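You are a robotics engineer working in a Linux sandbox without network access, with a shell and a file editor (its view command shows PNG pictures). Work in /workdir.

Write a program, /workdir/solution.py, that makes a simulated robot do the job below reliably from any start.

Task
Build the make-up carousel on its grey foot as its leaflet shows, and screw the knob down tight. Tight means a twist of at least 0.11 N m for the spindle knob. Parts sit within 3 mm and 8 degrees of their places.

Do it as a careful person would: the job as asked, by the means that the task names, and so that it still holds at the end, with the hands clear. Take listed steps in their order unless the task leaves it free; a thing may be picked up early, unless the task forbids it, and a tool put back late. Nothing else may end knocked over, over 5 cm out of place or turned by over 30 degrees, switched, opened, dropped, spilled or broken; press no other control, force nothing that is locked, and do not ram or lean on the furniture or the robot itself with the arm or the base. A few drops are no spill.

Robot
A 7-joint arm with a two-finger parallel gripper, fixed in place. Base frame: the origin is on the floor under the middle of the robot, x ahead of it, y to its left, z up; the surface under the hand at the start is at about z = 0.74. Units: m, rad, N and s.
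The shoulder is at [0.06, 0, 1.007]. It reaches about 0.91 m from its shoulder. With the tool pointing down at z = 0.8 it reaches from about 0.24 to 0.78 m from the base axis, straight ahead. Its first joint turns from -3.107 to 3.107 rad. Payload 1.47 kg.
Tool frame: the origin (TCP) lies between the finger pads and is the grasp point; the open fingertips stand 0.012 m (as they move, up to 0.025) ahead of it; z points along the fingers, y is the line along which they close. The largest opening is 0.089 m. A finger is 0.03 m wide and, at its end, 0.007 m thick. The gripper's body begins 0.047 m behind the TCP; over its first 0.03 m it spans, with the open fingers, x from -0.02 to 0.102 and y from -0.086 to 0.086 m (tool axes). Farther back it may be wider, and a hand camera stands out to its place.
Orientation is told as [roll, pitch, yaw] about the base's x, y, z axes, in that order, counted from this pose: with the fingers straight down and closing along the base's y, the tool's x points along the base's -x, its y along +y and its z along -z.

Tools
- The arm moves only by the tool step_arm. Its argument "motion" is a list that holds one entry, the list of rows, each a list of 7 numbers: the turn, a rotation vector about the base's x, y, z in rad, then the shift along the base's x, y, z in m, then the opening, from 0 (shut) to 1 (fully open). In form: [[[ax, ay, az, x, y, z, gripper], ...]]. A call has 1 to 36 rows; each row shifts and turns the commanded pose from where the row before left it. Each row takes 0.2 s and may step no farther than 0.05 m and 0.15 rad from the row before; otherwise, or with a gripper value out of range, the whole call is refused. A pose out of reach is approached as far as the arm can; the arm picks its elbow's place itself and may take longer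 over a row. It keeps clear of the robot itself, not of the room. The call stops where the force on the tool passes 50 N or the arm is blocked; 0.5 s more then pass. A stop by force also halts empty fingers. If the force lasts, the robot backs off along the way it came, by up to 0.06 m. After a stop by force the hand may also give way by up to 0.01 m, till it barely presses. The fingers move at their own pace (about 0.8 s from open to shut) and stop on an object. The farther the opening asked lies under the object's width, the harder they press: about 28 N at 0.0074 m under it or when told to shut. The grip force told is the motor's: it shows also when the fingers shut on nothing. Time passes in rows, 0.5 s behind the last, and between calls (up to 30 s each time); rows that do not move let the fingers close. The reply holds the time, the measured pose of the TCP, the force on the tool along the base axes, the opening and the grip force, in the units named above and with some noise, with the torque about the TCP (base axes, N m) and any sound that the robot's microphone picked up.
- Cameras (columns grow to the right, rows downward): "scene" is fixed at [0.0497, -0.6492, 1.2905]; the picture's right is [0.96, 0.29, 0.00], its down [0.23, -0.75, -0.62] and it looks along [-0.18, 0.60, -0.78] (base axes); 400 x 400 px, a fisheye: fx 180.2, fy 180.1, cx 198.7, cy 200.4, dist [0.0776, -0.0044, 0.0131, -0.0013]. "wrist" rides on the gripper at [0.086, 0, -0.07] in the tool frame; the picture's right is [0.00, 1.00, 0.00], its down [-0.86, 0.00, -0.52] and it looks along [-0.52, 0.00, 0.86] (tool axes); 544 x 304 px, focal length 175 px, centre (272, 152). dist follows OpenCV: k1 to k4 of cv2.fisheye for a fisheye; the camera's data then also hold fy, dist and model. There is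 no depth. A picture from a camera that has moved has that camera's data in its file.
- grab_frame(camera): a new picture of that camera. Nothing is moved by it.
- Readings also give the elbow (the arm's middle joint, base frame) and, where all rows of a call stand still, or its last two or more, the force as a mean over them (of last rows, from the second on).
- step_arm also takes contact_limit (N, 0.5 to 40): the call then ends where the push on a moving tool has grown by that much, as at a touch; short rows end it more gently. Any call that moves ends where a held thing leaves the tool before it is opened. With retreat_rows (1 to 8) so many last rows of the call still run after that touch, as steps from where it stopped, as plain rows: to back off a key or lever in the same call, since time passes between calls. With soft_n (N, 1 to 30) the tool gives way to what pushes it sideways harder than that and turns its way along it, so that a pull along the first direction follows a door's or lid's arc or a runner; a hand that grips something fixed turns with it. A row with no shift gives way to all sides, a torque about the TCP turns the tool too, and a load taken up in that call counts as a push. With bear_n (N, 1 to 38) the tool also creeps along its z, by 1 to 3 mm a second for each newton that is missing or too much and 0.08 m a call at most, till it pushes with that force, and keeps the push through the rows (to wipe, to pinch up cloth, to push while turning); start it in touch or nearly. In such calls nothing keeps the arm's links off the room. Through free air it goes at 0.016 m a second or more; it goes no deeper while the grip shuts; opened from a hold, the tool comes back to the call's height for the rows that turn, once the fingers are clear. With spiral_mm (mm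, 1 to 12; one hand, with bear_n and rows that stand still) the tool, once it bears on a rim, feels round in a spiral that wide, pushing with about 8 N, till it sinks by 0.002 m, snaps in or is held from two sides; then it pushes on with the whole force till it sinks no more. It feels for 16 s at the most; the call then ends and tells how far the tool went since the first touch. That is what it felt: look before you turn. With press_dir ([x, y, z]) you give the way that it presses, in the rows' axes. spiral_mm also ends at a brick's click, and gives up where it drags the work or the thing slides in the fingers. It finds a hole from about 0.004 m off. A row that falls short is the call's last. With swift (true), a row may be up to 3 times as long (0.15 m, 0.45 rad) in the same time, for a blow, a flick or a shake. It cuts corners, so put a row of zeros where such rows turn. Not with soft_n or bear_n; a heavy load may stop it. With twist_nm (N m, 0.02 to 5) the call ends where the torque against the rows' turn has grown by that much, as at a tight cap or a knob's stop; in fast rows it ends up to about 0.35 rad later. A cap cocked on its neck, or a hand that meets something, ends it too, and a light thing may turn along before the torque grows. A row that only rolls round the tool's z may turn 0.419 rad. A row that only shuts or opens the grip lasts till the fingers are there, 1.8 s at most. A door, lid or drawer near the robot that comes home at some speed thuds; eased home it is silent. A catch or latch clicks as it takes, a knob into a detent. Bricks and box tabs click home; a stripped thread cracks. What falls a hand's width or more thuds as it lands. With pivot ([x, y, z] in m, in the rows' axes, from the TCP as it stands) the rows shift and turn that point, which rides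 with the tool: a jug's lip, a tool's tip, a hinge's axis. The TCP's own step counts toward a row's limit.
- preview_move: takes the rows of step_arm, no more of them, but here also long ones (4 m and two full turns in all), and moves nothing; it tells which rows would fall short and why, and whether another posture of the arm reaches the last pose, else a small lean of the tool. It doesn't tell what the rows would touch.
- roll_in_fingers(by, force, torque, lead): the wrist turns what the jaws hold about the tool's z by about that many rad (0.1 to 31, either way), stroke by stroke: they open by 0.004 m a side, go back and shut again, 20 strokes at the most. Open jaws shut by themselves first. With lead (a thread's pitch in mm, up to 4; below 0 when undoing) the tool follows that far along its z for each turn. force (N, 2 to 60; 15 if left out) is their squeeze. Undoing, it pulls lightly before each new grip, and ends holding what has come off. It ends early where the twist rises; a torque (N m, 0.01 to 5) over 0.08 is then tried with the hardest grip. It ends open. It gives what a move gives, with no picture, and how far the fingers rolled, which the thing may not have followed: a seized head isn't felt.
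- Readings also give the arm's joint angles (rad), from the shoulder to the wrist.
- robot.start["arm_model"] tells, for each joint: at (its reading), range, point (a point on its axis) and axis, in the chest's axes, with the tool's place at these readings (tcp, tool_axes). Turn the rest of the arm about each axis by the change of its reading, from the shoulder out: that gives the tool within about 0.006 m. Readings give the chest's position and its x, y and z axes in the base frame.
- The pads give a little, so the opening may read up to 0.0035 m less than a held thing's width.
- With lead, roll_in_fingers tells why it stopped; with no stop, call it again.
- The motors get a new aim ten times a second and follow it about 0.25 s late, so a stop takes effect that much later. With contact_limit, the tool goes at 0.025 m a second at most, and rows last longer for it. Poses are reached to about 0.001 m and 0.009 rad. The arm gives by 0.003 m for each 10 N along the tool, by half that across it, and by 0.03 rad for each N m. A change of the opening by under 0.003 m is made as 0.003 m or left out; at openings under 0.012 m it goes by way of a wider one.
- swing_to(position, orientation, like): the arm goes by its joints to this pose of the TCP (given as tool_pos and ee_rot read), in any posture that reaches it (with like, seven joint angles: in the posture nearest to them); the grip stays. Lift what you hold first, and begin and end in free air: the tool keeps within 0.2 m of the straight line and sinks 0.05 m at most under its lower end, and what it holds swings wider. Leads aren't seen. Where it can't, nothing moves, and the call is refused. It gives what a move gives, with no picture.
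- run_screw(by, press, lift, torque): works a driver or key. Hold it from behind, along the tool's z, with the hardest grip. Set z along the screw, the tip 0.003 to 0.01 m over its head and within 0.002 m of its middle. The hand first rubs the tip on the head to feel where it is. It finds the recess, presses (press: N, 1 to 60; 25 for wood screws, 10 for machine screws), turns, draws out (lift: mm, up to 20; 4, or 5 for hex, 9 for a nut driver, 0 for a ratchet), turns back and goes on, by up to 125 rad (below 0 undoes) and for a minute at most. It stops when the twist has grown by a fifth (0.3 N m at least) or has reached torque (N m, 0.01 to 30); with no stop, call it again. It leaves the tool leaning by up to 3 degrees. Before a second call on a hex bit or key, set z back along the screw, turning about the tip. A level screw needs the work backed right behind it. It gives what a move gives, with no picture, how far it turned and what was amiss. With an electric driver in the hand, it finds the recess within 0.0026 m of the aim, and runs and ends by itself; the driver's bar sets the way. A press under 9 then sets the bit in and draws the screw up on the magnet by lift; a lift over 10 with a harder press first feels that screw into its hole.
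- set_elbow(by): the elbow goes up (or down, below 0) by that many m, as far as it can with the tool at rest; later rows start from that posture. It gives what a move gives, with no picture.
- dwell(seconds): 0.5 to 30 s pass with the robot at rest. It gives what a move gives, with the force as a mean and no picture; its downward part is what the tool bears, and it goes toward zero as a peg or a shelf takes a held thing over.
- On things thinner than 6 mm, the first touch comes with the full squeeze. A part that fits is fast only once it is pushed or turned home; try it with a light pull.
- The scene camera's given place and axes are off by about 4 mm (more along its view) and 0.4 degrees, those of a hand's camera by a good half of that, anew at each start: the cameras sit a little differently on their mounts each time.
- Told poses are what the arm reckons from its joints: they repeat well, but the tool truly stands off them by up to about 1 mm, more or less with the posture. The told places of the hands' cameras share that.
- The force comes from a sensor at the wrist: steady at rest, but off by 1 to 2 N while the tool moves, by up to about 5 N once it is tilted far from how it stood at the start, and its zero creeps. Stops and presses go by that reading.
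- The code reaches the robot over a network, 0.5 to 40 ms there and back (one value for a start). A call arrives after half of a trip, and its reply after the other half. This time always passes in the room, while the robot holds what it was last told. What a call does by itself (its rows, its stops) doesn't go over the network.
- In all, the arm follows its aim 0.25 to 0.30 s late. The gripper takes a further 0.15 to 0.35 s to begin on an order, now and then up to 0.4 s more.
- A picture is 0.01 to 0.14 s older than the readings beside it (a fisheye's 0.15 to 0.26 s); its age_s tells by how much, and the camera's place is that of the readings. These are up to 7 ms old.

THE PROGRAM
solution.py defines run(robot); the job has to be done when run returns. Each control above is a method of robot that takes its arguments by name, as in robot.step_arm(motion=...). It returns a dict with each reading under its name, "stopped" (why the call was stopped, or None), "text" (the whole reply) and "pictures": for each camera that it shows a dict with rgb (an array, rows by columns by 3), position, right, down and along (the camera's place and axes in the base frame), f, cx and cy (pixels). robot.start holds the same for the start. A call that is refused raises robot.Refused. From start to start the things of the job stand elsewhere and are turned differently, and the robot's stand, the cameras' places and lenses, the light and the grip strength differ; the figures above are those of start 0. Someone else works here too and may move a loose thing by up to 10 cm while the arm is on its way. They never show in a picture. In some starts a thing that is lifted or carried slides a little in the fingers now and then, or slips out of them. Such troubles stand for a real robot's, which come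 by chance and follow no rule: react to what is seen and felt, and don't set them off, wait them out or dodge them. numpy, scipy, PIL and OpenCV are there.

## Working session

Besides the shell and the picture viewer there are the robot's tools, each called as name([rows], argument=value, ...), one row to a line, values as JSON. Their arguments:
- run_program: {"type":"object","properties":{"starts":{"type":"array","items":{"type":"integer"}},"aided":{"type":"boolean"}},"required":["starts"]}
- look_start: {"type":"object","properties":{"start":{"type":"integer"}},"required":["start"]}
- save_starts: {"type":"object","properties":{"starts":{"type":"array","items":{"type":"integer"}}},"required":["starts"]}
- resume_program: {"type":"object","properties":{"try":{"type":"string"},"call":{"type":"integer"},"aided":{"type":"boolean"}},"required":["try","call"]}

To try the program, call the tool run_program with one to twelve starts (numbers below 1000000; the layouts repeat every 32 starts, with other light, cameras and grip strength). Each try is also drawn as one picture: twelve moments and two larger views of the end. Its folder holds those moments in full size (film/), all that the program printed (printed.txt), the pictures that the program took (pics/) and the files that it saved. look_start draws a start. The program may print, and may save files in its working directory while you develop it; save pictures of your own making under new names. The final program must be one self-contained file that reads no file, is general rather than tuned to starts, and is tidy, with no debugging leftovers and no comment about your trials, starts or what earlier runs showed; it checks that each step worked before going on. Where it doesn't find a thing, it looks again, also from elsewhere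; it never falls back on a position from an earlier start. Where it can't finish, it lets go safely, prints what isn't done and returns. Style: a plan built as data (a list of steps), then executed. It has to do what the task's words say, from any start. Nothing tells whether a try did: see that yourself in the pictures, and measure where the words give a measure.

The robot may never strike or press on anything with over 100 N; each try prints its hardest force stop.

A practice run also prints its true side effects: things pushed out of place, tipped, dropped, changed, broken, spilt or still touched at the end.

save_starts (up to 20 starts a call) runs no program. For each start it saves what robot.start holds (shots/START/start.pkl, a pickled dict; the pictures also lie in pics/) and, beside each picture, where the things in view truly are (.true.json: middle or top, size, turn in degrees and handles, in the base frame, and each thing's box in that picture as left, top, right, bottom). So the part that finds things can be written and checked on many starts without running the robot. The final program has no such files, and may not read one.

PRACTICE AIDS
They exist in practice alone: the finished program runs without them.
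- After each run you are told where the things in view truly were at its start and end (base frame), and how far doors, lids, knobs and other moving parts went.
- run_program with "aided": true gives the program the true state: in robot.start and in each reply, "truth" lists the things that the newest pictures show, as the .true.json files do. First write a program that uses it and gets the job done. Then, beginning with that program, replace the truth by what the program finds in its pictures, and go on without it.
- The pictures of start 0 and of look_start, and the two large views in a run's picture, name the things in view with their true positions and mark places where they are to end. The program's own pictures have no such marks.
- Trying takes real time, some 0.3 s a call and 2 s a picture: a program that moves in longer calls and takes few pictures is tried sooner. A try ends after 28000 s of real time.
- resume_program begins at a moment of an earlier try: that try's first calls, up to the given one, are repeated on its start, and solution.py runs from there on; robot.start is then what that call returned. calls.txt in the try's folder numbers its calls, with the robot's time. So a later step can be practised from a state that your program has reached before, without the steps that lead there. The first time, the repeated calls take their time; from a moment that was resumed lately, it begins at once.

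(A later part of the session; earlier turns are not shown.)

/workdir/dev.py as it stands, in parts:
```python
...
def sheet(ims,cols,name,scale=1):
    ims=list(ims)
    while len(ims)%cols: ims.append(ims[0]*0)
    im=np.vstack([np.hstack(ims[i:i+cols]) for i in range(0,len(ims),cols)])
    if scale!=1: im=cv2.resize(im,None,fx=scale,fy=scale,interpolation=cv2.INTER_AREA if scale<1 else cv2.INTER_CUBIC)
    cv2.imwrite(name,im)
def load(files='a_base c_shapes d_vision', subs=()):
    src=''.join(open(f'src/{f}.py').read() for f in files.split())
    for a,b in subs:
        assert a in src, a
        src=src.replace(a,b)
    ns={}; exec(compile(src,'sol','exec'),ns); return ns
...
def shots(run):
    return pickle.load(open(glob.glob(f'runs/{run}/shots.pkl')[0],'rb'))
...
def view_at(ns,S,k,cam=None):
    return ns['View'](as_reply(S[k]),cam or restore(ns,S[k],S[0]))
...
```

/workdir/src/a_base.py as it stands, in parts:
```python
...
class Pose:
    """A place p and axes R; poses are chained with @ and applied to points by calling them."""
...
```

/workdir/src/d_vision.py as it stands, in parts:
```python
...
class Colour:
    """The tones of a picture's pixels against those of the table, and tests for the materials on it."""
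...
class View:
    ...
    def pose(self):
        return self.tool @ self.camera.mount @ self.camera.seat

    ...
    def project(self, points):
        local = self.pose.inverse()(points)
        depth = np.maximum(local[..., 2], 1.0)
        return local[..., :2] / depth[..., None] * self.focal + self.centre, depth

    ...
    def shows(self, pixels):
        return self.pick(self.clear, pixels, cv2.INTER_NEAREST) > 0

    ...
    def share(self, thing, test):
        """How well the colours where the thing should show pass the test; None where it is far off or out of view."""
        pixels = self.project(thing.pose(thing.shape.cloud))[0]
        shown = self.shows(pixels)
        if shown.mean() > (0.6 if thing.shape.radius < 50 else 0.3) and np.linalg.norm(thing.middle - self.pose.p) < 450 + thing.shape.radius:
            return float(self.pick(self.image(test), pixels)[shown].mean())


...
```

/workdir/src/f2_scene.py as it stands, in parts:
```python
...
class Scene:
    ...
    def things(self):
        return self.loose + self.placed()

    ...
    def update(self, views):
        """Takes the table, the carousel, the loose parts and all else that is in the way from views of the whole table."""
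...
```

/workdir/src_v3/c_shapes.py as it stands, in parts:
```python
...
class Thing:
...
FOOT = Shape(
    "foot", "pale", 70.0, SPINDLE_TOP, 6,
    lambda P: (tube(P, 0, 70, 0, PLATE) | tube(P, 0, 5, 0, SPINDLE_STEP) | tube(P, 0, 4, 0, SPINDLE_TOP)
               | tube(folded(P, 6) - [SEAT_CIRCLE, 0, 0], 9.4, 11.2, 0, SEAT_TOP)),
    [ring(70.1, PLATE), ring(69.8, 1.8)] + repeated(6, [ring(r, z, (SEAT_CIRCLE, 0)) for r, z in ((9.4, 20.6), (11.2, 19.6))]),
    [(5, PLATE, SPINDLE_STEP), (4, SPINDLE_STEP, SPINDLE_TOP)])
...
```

View /workdir/v/a.png

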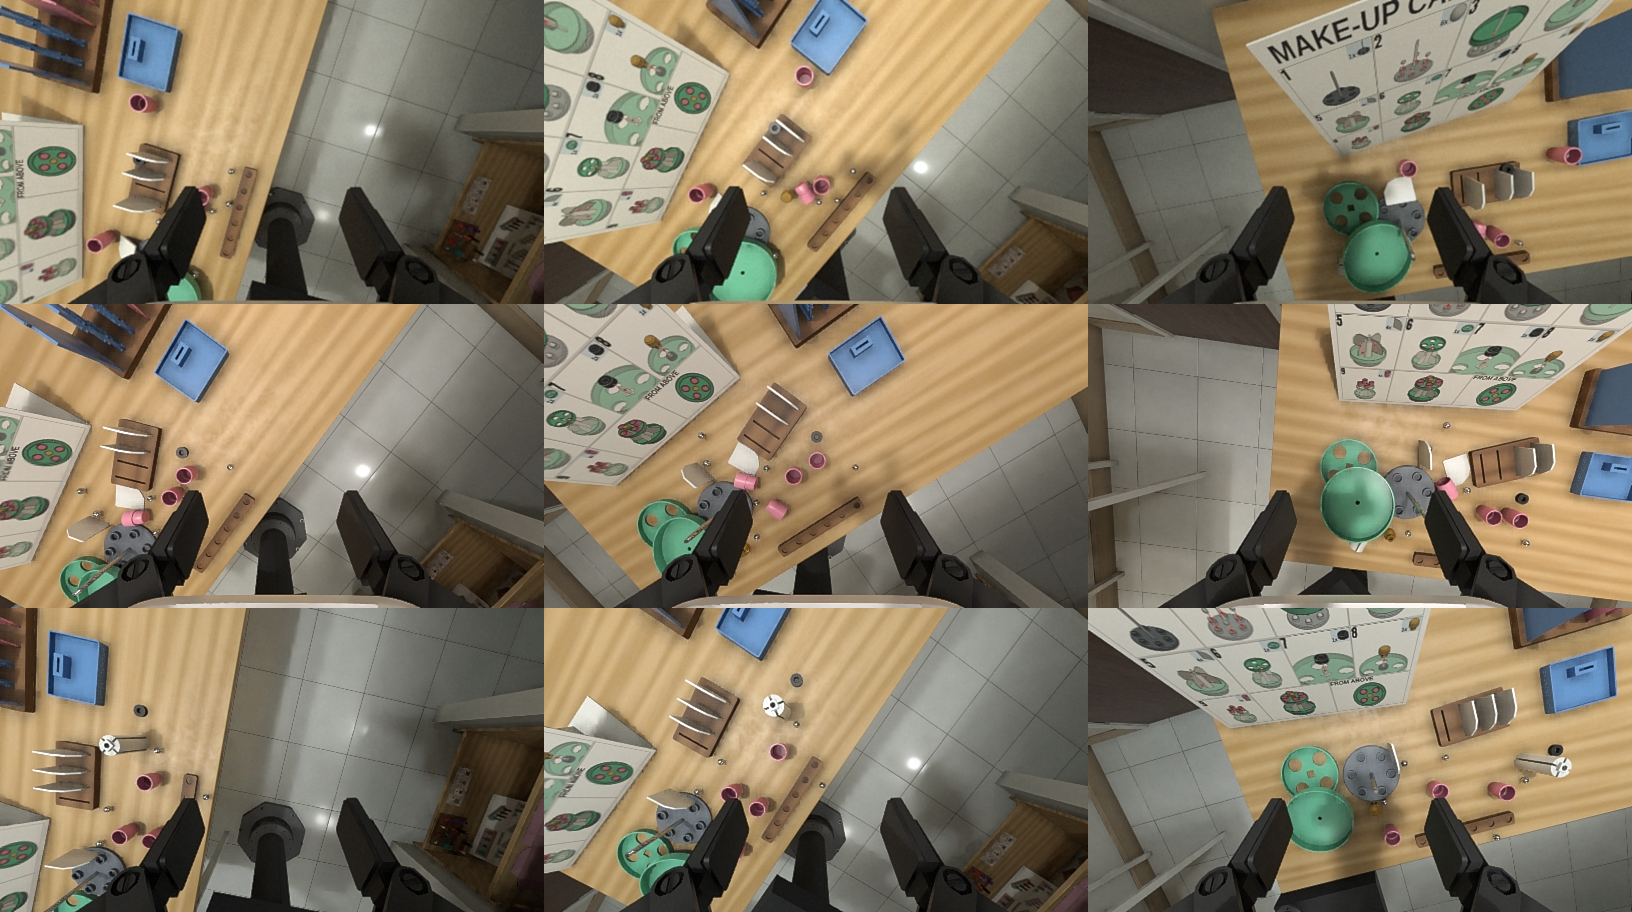

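```bash
cd /workdir
cat > t23.py <<'E'
import dev,numpy as np,sys,cv2
ns=dev.load('a_base b_arm c_shapes d_vision e_scene f1_grasp f2_scene'); globals().update({k:v for k,v in ns.items() if not k.startswith('__')})
S=dev.shots('030_start9')['shots']; ims=[]
for k in (33,38,58):
    v=dev.view_at(ns,S,k); t=Thing(FOOT,Pose(*S[k]['state']['carousel'])); px=v.project(t.pose(FOOT.cloud))[0]; print(v.share(t,Colour.wood),v.share(t,Colour.pale),v.shows(px).mean())
    im=v.rgb[...,::-1].copy()
    for p in px[::40]: cv2.circle(im,tuple(map(int,p)),1,(0,0,255))
    ims.append(im)
dev.sheet(ims,3,'v/a.png')
E
python t23.py
```

```text
0.43924444913864136 0.8828147053718567 0.9577190827190827
0.3001876473426819 0.9129160642623901 1.0
0.5478643178939819 0.8753407001495361 0.5402334152334153
```

View /workdir/v/a.png

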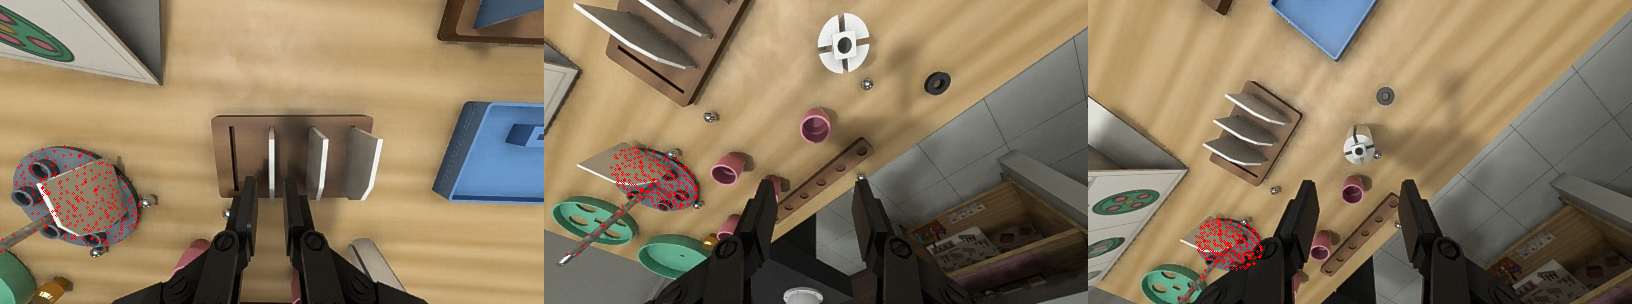

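```bash
cd /workdir && cat build.sh && wc -l src/* && cat src/a_base.py src/b_arm.py
```

```text
#!/bin/bash
# ./build.sh [final | exp FILE]
cd /workdir
cat src/[a-y]*.py > solution.py
[ "$1" = final ] || cat src/z_debug.py >> solution.py
[ "$1" = exp ] && cat exp/resume.py $2 >> solution.py
python -c "import solution"
  119 src/a_base.py
  122 src/b_arm.py
  166 src/c_shapes.py
  294 src/d_vision.py
  115 src/e_scene.py
   81 src/f1_grasp.py
  149 src/f2_scene.py
  490 src/g_build.py
   76 src/z_debug.py
 1612 total
from dataclasses import dataclass
from functools import lru_cache
from typing import Callable, NamedTuple

import cv2
import numpy as np
from scipy import ndimage
from scipy.spatial.transform import Rotation

# Lengths are in millimetres and angles in radians, except in the calls to the robot.
TABLE = 740.0
SHOULDER = np.array([60.0, 0.0, 1007.0])
UP = np.array([0.0, 0.0, 1.0])
FINGERS_DOWN = np.diag([-1.0, 1.0, -1.0])
FULL_OPENING = 89.0


class Trouble(Exception):
    """A step did not go as planned."""


def wrap(angle, period=2 * np.pi):
    return (angle + period / 2) % period - period / 2


def unit(vector):
    return vector / np.linalg.norm(vector, axis=-1, keepdims=True)


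def turn(vector):
    return Rotation.from_rotvec(vector).as_matrix()


def turn_vector(matrix):
    return Rotation.from_matrix(matrix).as_rotvec()


def spin(angle):
    c, s = np.cos(angle), np.sin(angle)
    return np.array([[c, -s, 0.0], [s, c, 0.0], [0.0, 0.0, 1.0]])


def toward(angle):
    return np.array([np.cos(angle), np.sin(angle), 0.0])


def bearing(vector):
    return float(np.arctan2(vector[1], vector[0]))


def apart(a, b):
    """Distance between two points, seen from above."""
    return float(np.hypot(a[0] - b[0], a[1] - b[1]))


def azimuth(point):
    return bearing(np.asarray(point)[:2] - SHOULDER[:2])


def swing_between(a, b):
    """The rotation vector that takes the direction a onto b by the shortest way."""
    axis = np.cross(a, b)
    size = np.linalg.norm(axis)
    return axis * (np.arctan2(size, a @ b) / size if size > 1e-9 else 0.0)


class Pose:
    """A place p and axes R; poses are chained with @ and applied to points by calling them."""

    def __init__(self, p=(0, 0, 0), R=None):
        self.p = np.array(p, float)
        self.R = np.eye(3) if R is None else np.array(R, float)

    def __matmul__(self, other):
        return Pose(self.p + self.R @ other.p, self.R @ other.R)

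    def __call__(self, points):
        return np.asarray(points, float) @ self.R.T + self.p

    def inverse(self):
        return Pose(-self.R.T @ self.p, self.R.T)

    def shifted(self, by):
        return Pose(self.p + by, self.R)

    def raised(self, by):
        return self.shifted(by * UP)

    def between(self, other, share):
        return Pose(self.p + share * (other.p - self.p), turn(share * turn_vector(other.R @ self.R.T)) @ self.R)

    def at_height(self, z):
        return Pose([self.p[0], self.p[1], z], self.R)

    @property
    def yaw(self):
        return bearing(self.R[:, 0])

    @property
    def tilt(self):
        return float(np.arccos(np.clip(self.R[2, 2], -1, 1)))


def standing(place, yaw=0.0, z=TABLE):
    return Pose([place[0], place[1], z], spin(yaw))


def hand_axes(heading, pitch=0.0, roll=0.0):
    """Tool axes with the camera looking along heading; pitch swings the fingertips that way."""
    return spin(heading) @ turn([0, -pitch, 0]) @ turn([roll, 0, 0]) @ FINGERS_DOWN


def heading_and_lean(R):
    lean = swing_between(-UP, R[:, 2])
    return bearing(-(turn(-lean) @ R)[:, 0]), lean


def tool_pose(reply):
    return Pose(1000 * np.array(reply["tool_pos"]), Rotation.from_euler("xyz", reply["ee_rot"]).as_matrix() @ FINGERS_DOWN)


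# ---------------------------------------------------------------- the arm

ROW_SHIFT, ROW_TURN, MOST_ROWS = 45.0, 0.14, 36
HAND_LENGTH, WRIST_OFFSET, ARM_REACH, ARM_FOLDED = 247.0, 76.0, 640.0, 100.0


def line(start, goal, stride=ROW_SHIFT):
    """Poses on the straight way from start to goal, one for each row."""
    angle = np.linalg.norm(turn_vector(goal.R @ start.R.T))
    count = int(max(1, np.ceil(np.linalg.norm(goal.p - start.p) / stride), np.ceil(angle / ROW_TURN)))
    return [start.between(goal, (k + 1) / count) for k in range(count)]


def twist(pose):
    """The camera's heading against the arm's, from 0 to 2 pi; the last joint's range ends at both."""
    return (heading_and_lean(pose.R)[0] - azimuth(pose.p)) % (2 * np.pi)


def polar(radius, side, z, R):
    return Pose(SHOULDER * [1, 1, 0] + radius * toward(side) + z * UP, R)


def arc(start, goal, first_twist):
    """Poses on a way round the shoulder on which the last joint stays within its range."""
    first, last = [np.r_[apart(pose.p, SHOULDER), azimuth(pose.p), pose.p[2], angle, spin(-azimuth(pose.p)) @ heading_and_lean(pose.R)[1]]
                   for pose, angle in ((start, first_twist), (goal, twist(goal)))]
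    poses = [start]
    count = int(1 + max(abs(last - first) / [40, 40 / max(first[0], last[0]), 40, 0.12, 0.12, 0.12, 0.12]))
    for k in range(count):
        radius, side, z, angle, *lean = first + (k + 1) / count * (last - first)
        poses += line(poses[-1], polar(radius, side, z, turn(spin(side) @ lean) @ hand_axes(side + angle)))
    return poses[1:]


def wrist_place(pose):
    along = pose.R[:, 2]
    back = pose.p - HAND_LENGTH * along
    outward = toward(azimuth(back))
    return back - WRIST_OFFSET * unit(outward - (outward @ along) * along)


def spare_reach(pose):
    wrist = wrist_place(pose)
    outward = (wrist - SHOULDER) @ toward(azimuth(pose.p))
    return min(ARM_REACH - np.linalg.norm(wrist - SHOULDER), outward - ARM_FOLDED)


class Arm:
    """Moves the tool and keeps track of its commanded pose (aim) and its measured pose."""

    def __init__(self, robot):
        self.robot = robot
        self.note(robot.start)
        self.aim, self.jaws = self.pose, FULL_OPENING

    def note(self, reply):
        self.reply = reply
        self.pose = tool_pose(reply)
        self.force = np.array(reply.get("mean force", reply["wrist_force"]))
        self.opening = 1000 * reply["opening"]

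    @property
    def twist(self):
        by_joint = np.pi - self.reply["joint angles"][6]
        return by_joint + wrap(twist(self.aim) - by_joint)

    def rows(self, poses):
        return [[[*map(float, turn_vector(b.R @ a.R.T)), *map(float, (b.p - a.p) / 1000), self.jaws / FULL_OPENING]
                 for a, b in zip([self.aim, *poses], poses)]]

    def follow(self, poses, **options):
        """Goes through the poses, one a row; tells whether the last one was reached."""
        for first in range(0, len(poses), MOST_ROWS):
            part = poses[first:first + MOST_ROWS]
            self.note(self.robot.step_arm(motion=self.rows(part), **options))
            if "on the row's line" in self.reply["text"]:
                way = part[-1].p - self.aim.p
                self.aim = self.aim.between(part[-1], np.clip((self.pose.p - self.aim.p) @ way / max(way @ way, 1e-9), 0, 1))
                return False
            if self.reply["stopped"] or "out of reach" in self.reply["text"]:
                self.aim = self.pose
                return False
            self.aim = part[-1]
        return True

    def swing(self, goal):
        """Goes by the joints to the goal, with the elbow up; tells whether the robot agreed to."""
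        like = [azimuth(wrist_place(goal)), 0.0, 0.0, 1.9, 0.0, 1.2, np.pi - twist(goal)]
        angles = Rotation.from_matrix(goal.R @ FINGERS_DOWN).as_euler("xyz")
        try:
            self.note(self.robot.swing_to(position=(goal.p / 1000).tolist(), orientation=angles.tolist(), like=list(map(float, like))))
        except self.robot.Refused:
            return False
        self.aim = self.pose
        return not self.reply["stopped"]

    def straighten(self):
        """Brings the elbow back up where it has drifted aside; for free air only."""
        if abs(self.reply["joint angles"][2]) > 0.45:
            self.swing(self.aim)

    def go(self, poses):
        """A move through free air; what the arm then reads corrects the aim a little."""
        if not self.follow(poses + poses[-1:] * 2):
            raise Trouble(self.reply["stopped"] or "a pose was out of reach")
        self.aim = self.aim.between(self.pose, 0.4)

    def go_straight(self, goal, stride=ROW_SHIFT):
        self.go(line(self.aim, goal, stride))

    def feel(self, goal, limit, stride=2.0):
        """A slow, straight move that ends at a touch; tells whether the goal was reached."""
        return self.follow(line(self.aim, goal, stride), contact_limit=limit)

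    def rest(self):
        self.follow([self.aim] * 3)

    def set_jaws(self, opening):
        self.jaws = float(opening)
        self.rest()
```

```bash
cd /workdir && cat src/c_shapes.py src/d_vision.py
```

```text
# ---------------------------------------------------------------- the shapes of the parts and of the hand

def ring(radius, z, middle=(0, 0)):
    count = int(np.clip(2.2 * radius, 16, 120))
    angles = np.arange(count) * 2 * np.pi / count
    c, s, zero = np.cos(angles), np.sin(angles), np.zeros(count)
    return np.c_[middle[0] + radius * c, middle[1] + radius * s, zero + z, -s, c, zero]


def stroke(a, b):
    a, b = np.array(a, float), np.array(b, float)
    length = np.linalg.norm(b - a)
    steps = np.linspace(1.5, length - 1.5, int(max(3, length / 2.5)))[:, None]
    return np.c_[a + steps * unit(b - a), np.tile(unit(b - a), (len(steps), 1))]


def repeated(count, edges, first=0.0):
    spins = [spin(first + k * 2 * np.pi / count) for k in range(count)]
    return [np.c_[edge[:, :3] @ R.T, edge[:, 3:] @ R.T] for R in spins for edge in edges]


def tube(points, inner, outer, low, high):
    radius = np.hypot(points[..., 0], points[..., 1])
    return (radius >= inner) & (radius < outer) & (points[..., 2] > low) & (points[..., 2] < high)


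def folded(points, count, first=0.0):
    """Points turned into the sector about +x of a shape with count equal sectors."""
    angle = wrap(np.arctan2(points[..., 1], points[..., 0]) - first, 2 * np.pi / count)
    radius = np.hypot(points[..., 0], points[..., 1])
    return np.stack([radius * np.cos(angle), radius * np.sin(angle), points[..., 2]], -1)


class Shape:
    """A part's solid, its sharp edges (point and tangent) and its round walls (radius, low, high)."""

    def __init__(self, name, material, radius, height, order, solid, edges, walls=()):
        self.name, self.material, self.radius, self.height = name, material, radius, height
        self.order, self.solid, self.walls = order, solid, walls
        self.edges = np.vstack(edges) if edges else np.zeros((0, 6))
        span = np.arange(-radius + 0.5, radius, 2.0)
        lattice = np.stack(np.meshgrid(span, span, np.arange(0.5, height, 2.0)), -1)
        filled = solid(lattice)
        self.cloud = lattice[filled & ~ndimage.binary_erosion(filled)]

    def outline(self, eye):
        """All edges that may show from the point eye, in the shape's axes."""
        edges = [self.edges]
        for radius, low, high in self.walls:
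            spread = np.arccos(min(1.0, radius / max(np.hypot(eye[0], eye[1]), 1e-6)))
            for side in (bearing(eye) - spread, bearing(eye) + spread):
                edges.append(stroke(radius * toward(side) + low * UP, radius * toward(side) + high * UP))
        return np.vstack(edges)


class Sphere(Shape):
    def outline(self, eye):
        middle = self.radius * UP
        R = turn(swing_between(UP, unit(eye - middle)))
        circle = ring(self.radius, 0.0)
        return np.c_[circle[:, :3] @ R.T + middle, circle[:, 3:] @ R.T]


@dataclass(eq=False)
class Thing:
    shape: Shape
    pose: Pose

    def carried_by(self, pose):
        return Thing(self.shape, pose @ self.pose)

    @property
    def middle(self):
        return self.pose(self.shape.height / 2 * UP)


def inside(shape, points):
    near = (np.abs(points[..., :2]).max(-1) < shape.radius) & (points[..., 2] > 0) & (points[..., 2] < shape.height)
    near[near] = shape.solid(points[near])
    return near


PLATE, SEAT_TOP, SEAT_CIRCLE, SPINDLE_STEP, SPINDLE_TOP = 9.0, 20.0, 48.0, 134.0, 144.0
DISH_FLOOR, COLUMN_SHOULDER, GROOVE_ROOT, DECK_FLOOR, HOLE_CIRCLE, CUP_STEP = 3.8, 85.2, 9.0, 4.9, 44.0, 20.0
DIVIDER_OUTLINE = np.array([(-35.8, 0), (35.7, 0), (35.7, 32.8), (21.3, 52.1), (4, 59.6), (-35.8, 59.7)], float)

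FOOT = Shape(
    "foot", "pale", 70.0, SPINDLE_TOP, 6,
    lambda P: (tube(P, 0, 70, 0, PLATE) | tube(P, 0, 5, 0, SPINDLE_STEP) | tube(P, 0, 4, 0, SPINDLE_TOP)
               | tube(folded(P, 6) - [SEAT_CIRCLE, 0, 0], 9.4, 11.2, 0, SEAT_TOP)),
    [ring(70.1, PLATE), ring(69.8, 1.8)] + repeated(6, [ring(r, z, (SEAT_CIRCLE, 0)) for r, z in ((9.4, 20.6), (11.2, 19.6))]),
    [(5, PLATE, SPINDLE_STEP), (4, SPINDLE_STEP, SPINDLE_TOP)])
BALL = Sphere("ball", "steel", 8.0, 16.0, 0, lambda P: np.linalg.norm(P - 8 * UP, axis=-1) < 8, [])
DISH = Shape(
    "dish", "green", 85.0, 24.0, 0,
    lambda P: tube(P, 5.3, 85, 0, DISH_FLOOR) | tube(P, 82, 85, 0, 24),
    [ring(85, 23.6), ring(82, 23.6), ring(82.1, DISH_FLOOR), ring(84.6, 1.3), ring(5.2, DISH_FLOOR), ring(5.5, 0.3)])
COLUMN = Shape(
    "column", "pale", 20.0, 91.0, 4,
    lambda P: ((tube(P, 5.3, 20, 0, COLUMN_SHOULDER) & ((np.abs(P[..., :2]).min(-1) > 2.2) | tube(P, 0, GROOVE_ROOT, 0, 91)))
               | (tube(P, 5.3, 20, 0, 91) & (np.abs(P[..., :2]).max(-1) < 8.5))),
    [edge[np.abs(edge[:, :2]).min(1) > 3.5] for edge in (ring(20, COLUMN_SHOULDER), ring(20, 0))] + [ring(5.3, 91)]
    + repeated(4, [stroke((8.5, -8.5, 91), (8.5, 8.5, 91))]
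               + [stroke((GROOVE_ROOT, y, COLUMN_SHOULDER), (20, y, COLUMN_SHOULDER)) for y in (-2.2, 2.2)]
               + [stroke((19.9, y, 0), (19.9, y, COLUMN_SHOULDER)) for y in (-2.2, 2.2)]),
    [(20, 0, COLUMN_SHOULDER)])
DIVIDER = Shape(
    "divider", "pale", 36.0, 60.0, 1,
    lambda P: ((np.abs(P[..., 0]) < 36) & (np.abs(P[..., 1]) < 2) & (P[..., 2] > 0)
               & (P[..., 2] < np.interp(P[..., 0], *DIVIDER_OUTLINE[:1:-1].T))),
    [stroke((a[0], y, a[1]), (b[0], y, b[1])) for a, b in zip(DIVIDER_OUTLINE, np.roll(DIVIDER_OUTLINE, -1, 0)) for y in (-2, 2)]
    + [stroke((x, -2.5, z), (x, 2.5, z)) for x, z in DIVIDER_OUTLINE])
DECK = Shape(
    "deck", "green", 70.0, 16.0, 4,
    lambda P: (tube(P, 66.3, 69.5, 0, 16)
               | (tube(P, 0, 69.5, 0, DECK_FLOOR) & (np.abs(P[..., :2]).max(-1) > 8.8)
                  & ~tube(folded(P, 4, np.pi / 4) - [HOLE_CIRCLE, 0, 0], 0, 17, 0, 16))),
    [ring(69.5, 15.7), ring(66.3, 15.9), ring(66.4, DECK_FLOOR), ring(69.3, 0.3)]
    + repeated(4, [ring(16.85, z, (HOLE_CIRCLE, 0)) for z in (0.3, DECK_FLOOR)], np.pi / 4)
    + repeated(4, [stroke((8.8, -8.8, z), (8.8, 8.8, z)) for z in (0, DECK_FLOOR)]))
COLLAR = Shape(
    "collar", "black", 13.7, 10.0, 0, lambda P: tube(P, 5.9, 13.7, 0, 9.6),
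    [ring(13.7, 9.6), ring(13.6, 0.2), ring(6, 9.8)], [(13.7, 0, 9.6)])
KNOB = Shape(
    "knob", "brass", 15.0, 27.0, 0,
    lambda P: tube(P, 0, 8, 0, 10) | tube(P, 0, np.minimum(14.8, 39 - P[..., 2]), 10, 27),
    [ring(12, 26.9), ring(14.8, 23.7), ring(14.6, 10.7), ring(8.4, 0)], [(14.8, 10, 24), (8, 0, 10)])
CUP = Shape(
    "cup", "pink", 19.2, 45.0, 0,
    lambda P: tube(P, 13 * (P[..., 2] > 3), 14.5 + 0.09 * P[..., 2], 0, CUP_STEP + 2) | tube(P, 16.5, 19.1, CUP_STEP, 44.7),
    [ring(19.2, 44.5), ring(16.6, 44.8), ring(19.1, CUP_STEP), ring(14.5, 0.5)], [(19.1, CUP_STEP, 45)])
FINGERS = Shape(  # wide open, counted from 20 mm behind the TCP
    "fingers", "black", 60.0, 32.0, 0,
    lambda P: (np.abs(P[..., 0] - 0.6) < 14.4) & (np.abs(np.abs(P[..., 1]) - 48.2) < 3.8) & (P[..., 2] < 30.9),
    [stroke(np.multiply(a, (1, side, 1)), np.multiply(b, (1, side, 1))) for side in (-1, 1) for a, b in (
        ((15, 45.5, 31), (15, 52, 31)), ((11, 44.4, 30.7), (-12, 44.4, 30.7)), ((-13.8, 44.4, 30), (-13.8, 44.4, 10)), ((15, 52, 30), (15, 52, 14)))])


def fingertip(opening):
    """How far the fingertips stand ahead of the TCP; they swing on links 55 mm long."""
    return np.sqrt(55.0 ** 2 - (opening / 2 - 9) ** 2) - 30.0


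def hand_blocks(opening):
    """The hand as blocks in the tool's axes, each between two rectangles (x0, x1, y0, y1, z)."""
    pad, tip = opening / 2, fingertip(opening)
    knuckle = 58 + 0.32 * opening
    finger = [(-15, 15, pad, pad + 7, tip), (-15, 15, pad, pad + 9, tip - 28), (-16, 16, pad + 1, pad + 16, tip - 42),
              (-18, 18, pad + 2, pad + 33, tip - 56), (-18, 18, pad, knuckle, tip - 65), (-20, 20, 10, knuckle, -80)]
    mirrored = [(x0, x1, -y1, -y0, z) for x0, x1, y0, y1, z in finger]
    body = [(-20, 20, -30, 30, -46), (-28, 28, -56, 56, -76), (-28, 28, -56, 56, -102), (-42, 42, -52, 52, -112), (-48, 48, -48, 48, -290)]
    plug = [(-58, -20, -22, 22, -78), (-58, -20, -22, 22, -130)]
    camera = [(84, 102, -22, 22, -62), (68, 110, -22, 22, -76), (68, 110, -22, 22, -104), (30, 110, -22, 22, -112), (30, 110, -22, 22, -130)]
    return [pair for chain in (finger, mirrored, body, plug, camera) for pair in zip(chain, chain[1:])]


def block_points(block, spacing):
    """Points on the faces of a block; its corners alone where the spacing is wide."""
    a, b = np.array(block, float)
    sizes = np.array([max(a[1] - a[0], b[1] - b[0]), max(a[3] - a[2], b[3] - b[2]), abs(a[4] - b[4])])
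    steps = np.stack(np.meshgrid(*[np.linspace(0, 1, int(np.ceil(size / spacing)) + 1) for size in sizes]), -1).reshape(-1, 3)
    u, v, w = steps[((steps == 0) | (steps == 1)).any(1)].T
    x0, x1, y0, y1, z = (a + w[:, None] * (b - a)).T
    return np.c_[x0 + u * (x1 - x0), y0 + v * (y1 - y0), z]


# ---------------------------------------------------------------- pictures, and fitting shapes to their edges

def camera_pose(picture):
    axes = np.c_[picture["right"], picture["down"], picture["along"]]
    return Pose(1000 * np.array(picture["position"]), Rotation.from_matrix(axes).as_matrix())


def tones(rgb):
    """Red and blue against green, and brightness, as logarithms: shade changes the last alone."""
    red, green, blue = np.moveaxis(np.log(np.asarray(rgb, np.float32) + 8), -1, 0)
    return np.stack([red - green, blue - green, green], -1)


def step(value, low, high):
    return np.clip((value - low) / (high - low), 0, 1)


class Colour:
    """The tones of a picture's pixels against those of the table, and tests for the materials on it."""

    def __init__(self, rgb, wood):
        smooth = cv2.GaussianBlur(rgb.astype(np.float32), (0, 0), 0.8)
        self.red, self.blue, self.light = np.moveaxis(tones(smooth) - wood, -1, 0)
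        warm = self.red + 0.45 * np.maximum(self.blue, -0.05)
        self.warm = np.where(smooth[..., 0] > 243, np.maximum(warm, 0), warm)
        self.glare = step(smooth[..., 1], 225, 245) * step(self.light, 0.2, 0.3)
        self.lit = step(self.light, -1.9, -1.5)
        self.neutral = step(-np.abs(self.warm + 0.07), -0.17, -0.12)

    def wood(self):
        return step(-np.abs(self.warm), -0.11, -0.07) * step(-self.blue, -0.17, -0.11) * step(self.blue, -0.33, -0.25) * step(self.light, -1.2, -0.9)

    def brown(self):
        return step(self.warm, 0.0, 0.05) * step(-self.blue, -0.28, -0.2) * step(self.blue, -0.1, -0.02) * step(-self.light, 0.2, 0.4) * self.lit

    def green(self):
        return step(-self.red, 0.33, 0.45) * step(-self.blue, -0.36, -0.28) * self.lit

    def pink(self):
        return step(self.warm, 0.1, 0.2) * step(self.blue, 0.18, 0.28)

    def grey(self):
        return step(self.blue, 0.14, 0.24) * step(-self.blue, -0.52, -0.44) * self.neutral * self.lit

    def white(self):
        return step(self.blue, 0.1, 0.2) * self.neutral * step(self.light, -0.15, 0.12)

    def black(self):
        return step(self.blue, 0.04, 0.14) * step(-self.warm, -0.15, -0.08) * step(-self.light, 0.25, 0.55)

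    def brass(self):
        return np.maximum(step(-self.blue, 0.14, 0.3) * self.lit, self.glare)

    def steel(self):
        return 5 * np.clip(0.6 * self.blue - self.red, -0.1, 0.22)

    def greenish(self):
        return step(-self.red - 0.75 * np.maximum(self.blue, 0), 0.08, 0.28)

    def pinkish(self):
        return step(self.warm, 0.12, 0.22) * step(self.blue, 0.0, 0.1)

    def pale(self):
        return step(self.blue, 0.03, 0.13) * step(-self.blue, -0.52, -0.44) * step(self.red + 0.75 * self.blue, -0.4, -0.2) * (1 - self.pinkish())

    def dark(self):
        return np.maximum(self.pale() * step(-self.light, 0.25, 0.55), step(-self.light, 1.1, 1.5))

    def yellowish(self):
        return np.maximum(step(-self.blue, 0.12, 0.26), self.glare)


# Lenient tests, which a material passes on all its faces, also in shade.
MAY_BE = {"green": Colour.greenish, "pink": Colour.pinkish, "pale": Colour.pale, "black": Colour.dark, "brass": Colour.yellowish, "steel": Colour.pale}


class Camera:
    """What is learnt about the hand's camera: its true seat on the mount and the table's colour in it."""

    def __init__(self, reply):
        self.mount = tool_pose(reply).inverse() @ camera_pose(reply["pictures"]["wrist"])
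        self.seat = Pose()
        self.wood_samples = []
        self.wood = np.array([0.2, -0.33, 5.1], np.float32)

    def learn_wood(self, rgb):
        seen = tones(rgb[:170:3, ::3]).reshape(-1, 3)
        red, blue, light = seen.T
        self.wood_samples.append(seen[(red > 0) & (red < 0.36) & (blue < -0.15) & (blue > -0.55) & (light > 4.7)])
        samples = np.vstack(self.wood_samples)
        if len(samples) > 300:
            self.wood = np.median(samples, 0)


class View:
    """One picture of the hand's camera."""

    def __init__(self, reply, camera):
        picture = reply["pictures"]["wrist"]
        self.camera, self.opening, self.rgb = camera, 1000 * reply["opening"], np.asarray(picture["rgb"])
        self.focal, self.centre = picture["f"], np.array([picture["cx"], picture["cy"]]) - 0.5
        self.tool = Pose(tool_pose(reply).p, camera_pose(picture).R @ camera.mount.R.T)
        smooth = cv2.GaussianBlur(self.rgb.astype(np.float32), (0, 0), 0.6)
        self.signal = smooth @ np.float32([[0.3, 1.2, 0], [0.5, -1.2, -1.2], [0.2, 0, 1.2]]) / float(np.exp(camera.wood[2]))
        self.clear, self.images = self.past_the_hand(), {}

    @property
    def pose(self):
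        return self.tool @ self.camera.mount @ self.camera.seat

    def past_the_hand(self):
        mask = np.zeros(self.rgb.shape[:2], np.uint8)
        for block in hand_blocks(self.opening)[:10]:
            corners = self.project(self.tool(block_points(block, 1e3)))[0]
            cv2.fillConvexPoly(mask, cv2.convexHull(np.round(corners).astype(np.int32)), 1)
        mask[int(0.9 * len(mask)):] = 1
        return 1 - cv2.dilate(mask, np.ones((3, 3), np.uint8), borderType=cv2.BORDER_CONSTANT, borderValue=1)

    def project(self, points):
        local = self.pose.inverse()(points)
        depth = np.maximum(local[..., 2], 1.0)
        return local[..., :2] / depth[..., None] * self.focal + self.centre, depth

    def rays(self, pixels):
        return unit(np.c_[(pixels - self.centre) / self.focal, np.ones(len(pixels))] @ self.pose.R.T)

    def pick(self, image, pixels, mode=cv2.INTER_LINEAR):
        """The image's values at rows of pixels; zero outside of it."""
        pixels = np.clip(pixels, -9, 9999).astype(np.float32)
        values = cv2.remap(image, pixels.reshape(-1, pixels.shape[-2], 2), None, mode)
        return values.reshape(pixels.shape[:-1] + image.shape[2:])

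    def shows(self, pixels):
        return self.pick(self.clear, pixels, cv2.INTER_NEAREST) > 0

    def image(self, test):
        """For each pixel, how well its colour passes the test."""
        if test not in self.images:
            self.images[test] = test(Colour(self.rgb, self.camera.wood)).astype(np.float32)
        return self.images[test]

    def share(self, thing, test):
        """How well the colours where the thing should show pass the test; None where it is far off or out of view."""
        pixels = self.project(thing.pose(thing.shape.cloud))[0]
        shown = self.shows(pixels)
        if shown.mean() > (0.6 if thing.shape.radius < 50 else 0.3) and np.linalg.norm(thing.middle - self.pose.p) < 450 + thing.shape.radius:
            return float(self.pick(self.image(test), pixels)[shown].mean())


def depths(eye, rays, thing):
    """How far each ray from the eye goes till it meets the thing."""
    shape, back = thing.shape, thing.pose.inverse()
    origin, rays, size = back(eye), rays @ back.R.T, np.hypot(shape.radius, shape.height / 2)
    offset = shape.height / 2 * UP - origin
    middle = rays @ offset
    near = offset @ offset - middle ** 2 < size ** 2
    steps = middle[near, None] + np.arange(-size, size, 1.5)
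    hits = inside(shape, origin + steps[..., None] * rays[near, None]) & (steps > 0)
    result = np.full(len(rays), np.inf)
    result[near] = np.where(hits, steps, np.inf).min(1)
    return result


class Trace:
    """The edges of a thing that a view shows, and on which of their sides its material should be seen."""
    SIDE = 1.5  # pixels

    def __init__(self, view, thing, others, most=400):
        self.view, eye = view, view.pose.p
        self.material = view.image(MAY_BE[thing.shape.material])
        edges = thing.shape.outline(thing.pose.inverse()(eye))
        if thing.shape is not FINGERS:
            edges = edges[view.shows(view.project(thing.pose(edges[:, :3]))[0])][::1 + len(edges) // (2 * most)]
        self.points, self.tangents = thing.pose(edges[:, :3]), edges[:, 3:] @ thing.pose.R.T
        pixels, normals = self.in_picture(Pose())[1:]
        things = [thing] + [other for other in others if other is not thing]
        rays = view.rays(np.vstack([pixels + side * self.SIDE * normals for side in (0, -1, 1)]))
        met = np.array([depths(eye, rays, other) for other in things]).reshape(len(things), 3, -1)
        alike = np.array([other.shape.material == thing.shape.material for other in things])
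        keep = met[:, 0].min(0) > np.linalg.norm(self.points - eye, axis=1) - 1.5
        self.sides = (alike[met[:, 1:].argmin(0)] & np.isfinite(met[:, 1:].min(0)))[:, keep]
        self.points, self.tangents = self.points[keep], self.tangents[keep]

    def __len__(self):
        return len(self.points)

    def in_picture(self, move):
        """The points after a move, their pixels and the edges' normals there."""
        points = move(self.points)
        pixels = self.view.project(points)[0]
        along = unit(self.view.project(points + 0.1 * self.tangents @ move.R.T)[0] - pixels + 1e-12)
        return points, pixels, np.c_[-along[:, 1], along[:, 0]]

    def agreement(self, pixels, normals):
        """How well the material lies on the right sides of edges at these pixels (any number for each point, points last)."""
        seen = [self.view.pick(self.material, pixels + side * self.SIDE * normals) for side in (-1, 1)]
        first, second = [0.2 + 0.8 * np.where(expected, share, 1 - share) for expected, share in zip(self.sides, seen)]
        return first * second

    def merits(self, shifts):
        """For each shift of the thing and each point, how clear an edge is there."""
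        view, (points, _, normals) = self.view, self.in_picture(Pose())
        pixels = view.project(points + shifts[:, None])[0]
        change = np.linalg.norm(view.pick(view.signal, pixels + 0.6 * normals) - view.pick(view.signal, pixels - 0.6 * normals), axis=-1)
        return (0.1 + np.sqrt(np.minimum(change, 0.3))) * self.agreement(pixels, normals) * view.shows(pixels)

    def match(self, move, reach):
        """For each point: how far off the picture's edge is (pixels), how clear it is, and how the pixel moves with the point."""
        view, (points, pixels, normals) = self.view, self.in_picture(move)
        offsets = np.arange(-reach - 1, reach + 1.01, 0.25)
        across = pixels + offsets[:, None, None] * normals
        profile = view.pick(view.signal, across, cv2.INTER_CUBIC)
        contrast = np.linalg.norm(profile[4:] - profile[:-4], axis=-1)
        before, here, after, offsets = contrast[:-2], contrast[1:-1], contrast[2:], offsets[3:-3]
        agreement = self.agreement(across[3:-3], normals)
        merit = (here > before) * (here >= after) * np.sqrt(here) * agreement * np.exp(-(offsets[:, None] / reach) ** 2)
        best = (merit.argmax(0), np.arange(len(points)))
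        error = offsets[best[0]] + 0.125 * (before - after)[best] / np.minimum((before - 2 * here + after)[best], -1e-9)
        weight = here[best] ** 2 / (here[best] ** 2 + 0.07 ** 2) * agreement[best] * (merit[best] > 0)
        slope = np.c_[normals * view.focal, -(normals * (pixels - view.centre)).sum(1)] / view.project(points)[1][:, None]
        return points, np.where(weight > 0, error, 0.0), weight, slope @ view.pose.R.T


def traces(views, things, others, most=400):
    every = [Trace(view, thing, [*things, *others], most) for view in views for thing in things]
    return [trace for trace in every if len(trace)]


def search(views, things, span, turns=(np.zeros(3),), others=(), axes=np.eye(3)):
    """The move (a shift within span along the first two axes, and one of the turns) after which the things' edges show best."""
    pivot = things[0].pose.p
    spacing = max(0.6, 0.7 * min(view.project(pivot[None])[1][0] / view.focal for view in views))
    steps = np.arange(-np.ceil(span / spacing), np.ceil(span / spacing) + 1) * spacing
    shifts = np.array([(x, y, 0) for x in steps for y in steps if np.hypot(x, y) <= span + spacing / 2]) @ axes.T
    best = (-1.0, Pose())
    for vector in turns:
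        move = Pose(pivot, turn(vector)) @ Pose(-pivot)
        found = traces(views, [thing.carried_by(move) for thing in things], others, 150)
        merits = sum((trace.merits(shifts).sum(1) for trace in found), np.zeros(len(shifts))) / (5 + sum(map(len, found)))
        if merits.max() > best[0]:
            best = (merits.max(), move.shifted(shifts[merits.argmax()]))
    return best[1]


def height_merits(view, thing, others, lifts):
    """How well the thing's edges show if it is raised by each of the lifts; edges that slide along themselves don't count."""
    trace = Trace(view, thing, others)
    if not len(trace):
        return np.zeros(len(lifts))
    (_, pixels, normals), raised = trace.in_picture(Pose()), trace.in_picture(Pose(UP))[1]
    weights = step(np.abs(((raised - pixels) * normals).sum(1)), 0.08, 0.4)
    return trace.merits(lifts[:, None] * UP) @ weights / (weights.sum() + 1)


LEVEL = (5, 5, 1e-3, 1e-5, 1e-5, 0.2)
REACHES = (3, 2.5, 2, 1.5, 1.5, 1.2, 1.2)


def fit(views, bodies, slack=LEVEL, others=(), reaches=REACHES, frame=None, camera_slack=None):
    """Moves the bodies (each a list of things) onto their edges in the views.

    slack is the expected error of each pose: a shift and a turn in the axes of frame, about its origin.
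    With camera_slack the camera moves on its mount too, and the wide open fingers count as well.
    Gives each body's move and the share of its edges that the pictures confirm.
    """
    camera, moves = views[0].camera, [Pose() for _ in bodies]
    stiffness = 1 / np.r_[np.tile(slack, len(bodies)), camera_slack or (1e-6,) * 6] ** 2
    frames = [frame or Pose(things[0].pose.p) for things in bodies]
    fingers = [Trace(view, Thing(FINGERS, view.tool @ Pose(-20 * UP)), ()) for view in views if camera_slack]
    moved = np.zeros(len(stiffness))
    for number, reach in enumerate(reaches):
        if number in (0, len(reaches) // 2):
            found = [(k, move.inverse(), trace) for k, move in enumerate(moves)
                     for trace in traces(views, [thing.carried_by(move) for thing in bodies[k]], others)]
        matrix, vector, support = np.diag(stiffness), -stiffness * moved, np.zeros((len(bodies), 2))
        for k, back, trace in found + [(None, None, trace) for trace in fingers]:
            (points, error, weight, slope), eye = trace.match(Pose() if k is None else moves[k] @ back, reach), trace.view.pose
            rows = np.zeros((len(error), len(moved)))
            rows[:, -6:] = -np.c_[slope @ eye.R, np.cross(points - eye.p, slope) @ eye.R]
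            if k is not None:
                rows[:, 6 * k:6 * k + 6] = np.c_[slope @ frames[k].R, np.cross(points - frames[k].p, slope) @ frames[k].R]
                support[k] += (weight * (np.abs(error) < 0.8)).sum(), len(error)
            weight = weight / (1 + (3 * error / reach) ** 2) ** 2 / (0.2 if k is None else 0.6) ** 2
            matrix += rows.T @ (rows * weight[:, None])
            vector += rows.T @ (weight * error)
        change = np.linalg.solve(matrix, vector)
        moved += change
        nudges = [Pose(part[:3], turn(part[3:])) for part in change.reshape(-1, 6)]
        moves = [about @ nudge @ about.inverse() @ move for about, nudge, move in zip(frames, nudges, moves)]
        if camera_slack:
            camera.seat = camera.seat @ nudges[-1]
    return moves, support[:, 0] / np.maximum(support[:, 1], 12)
```

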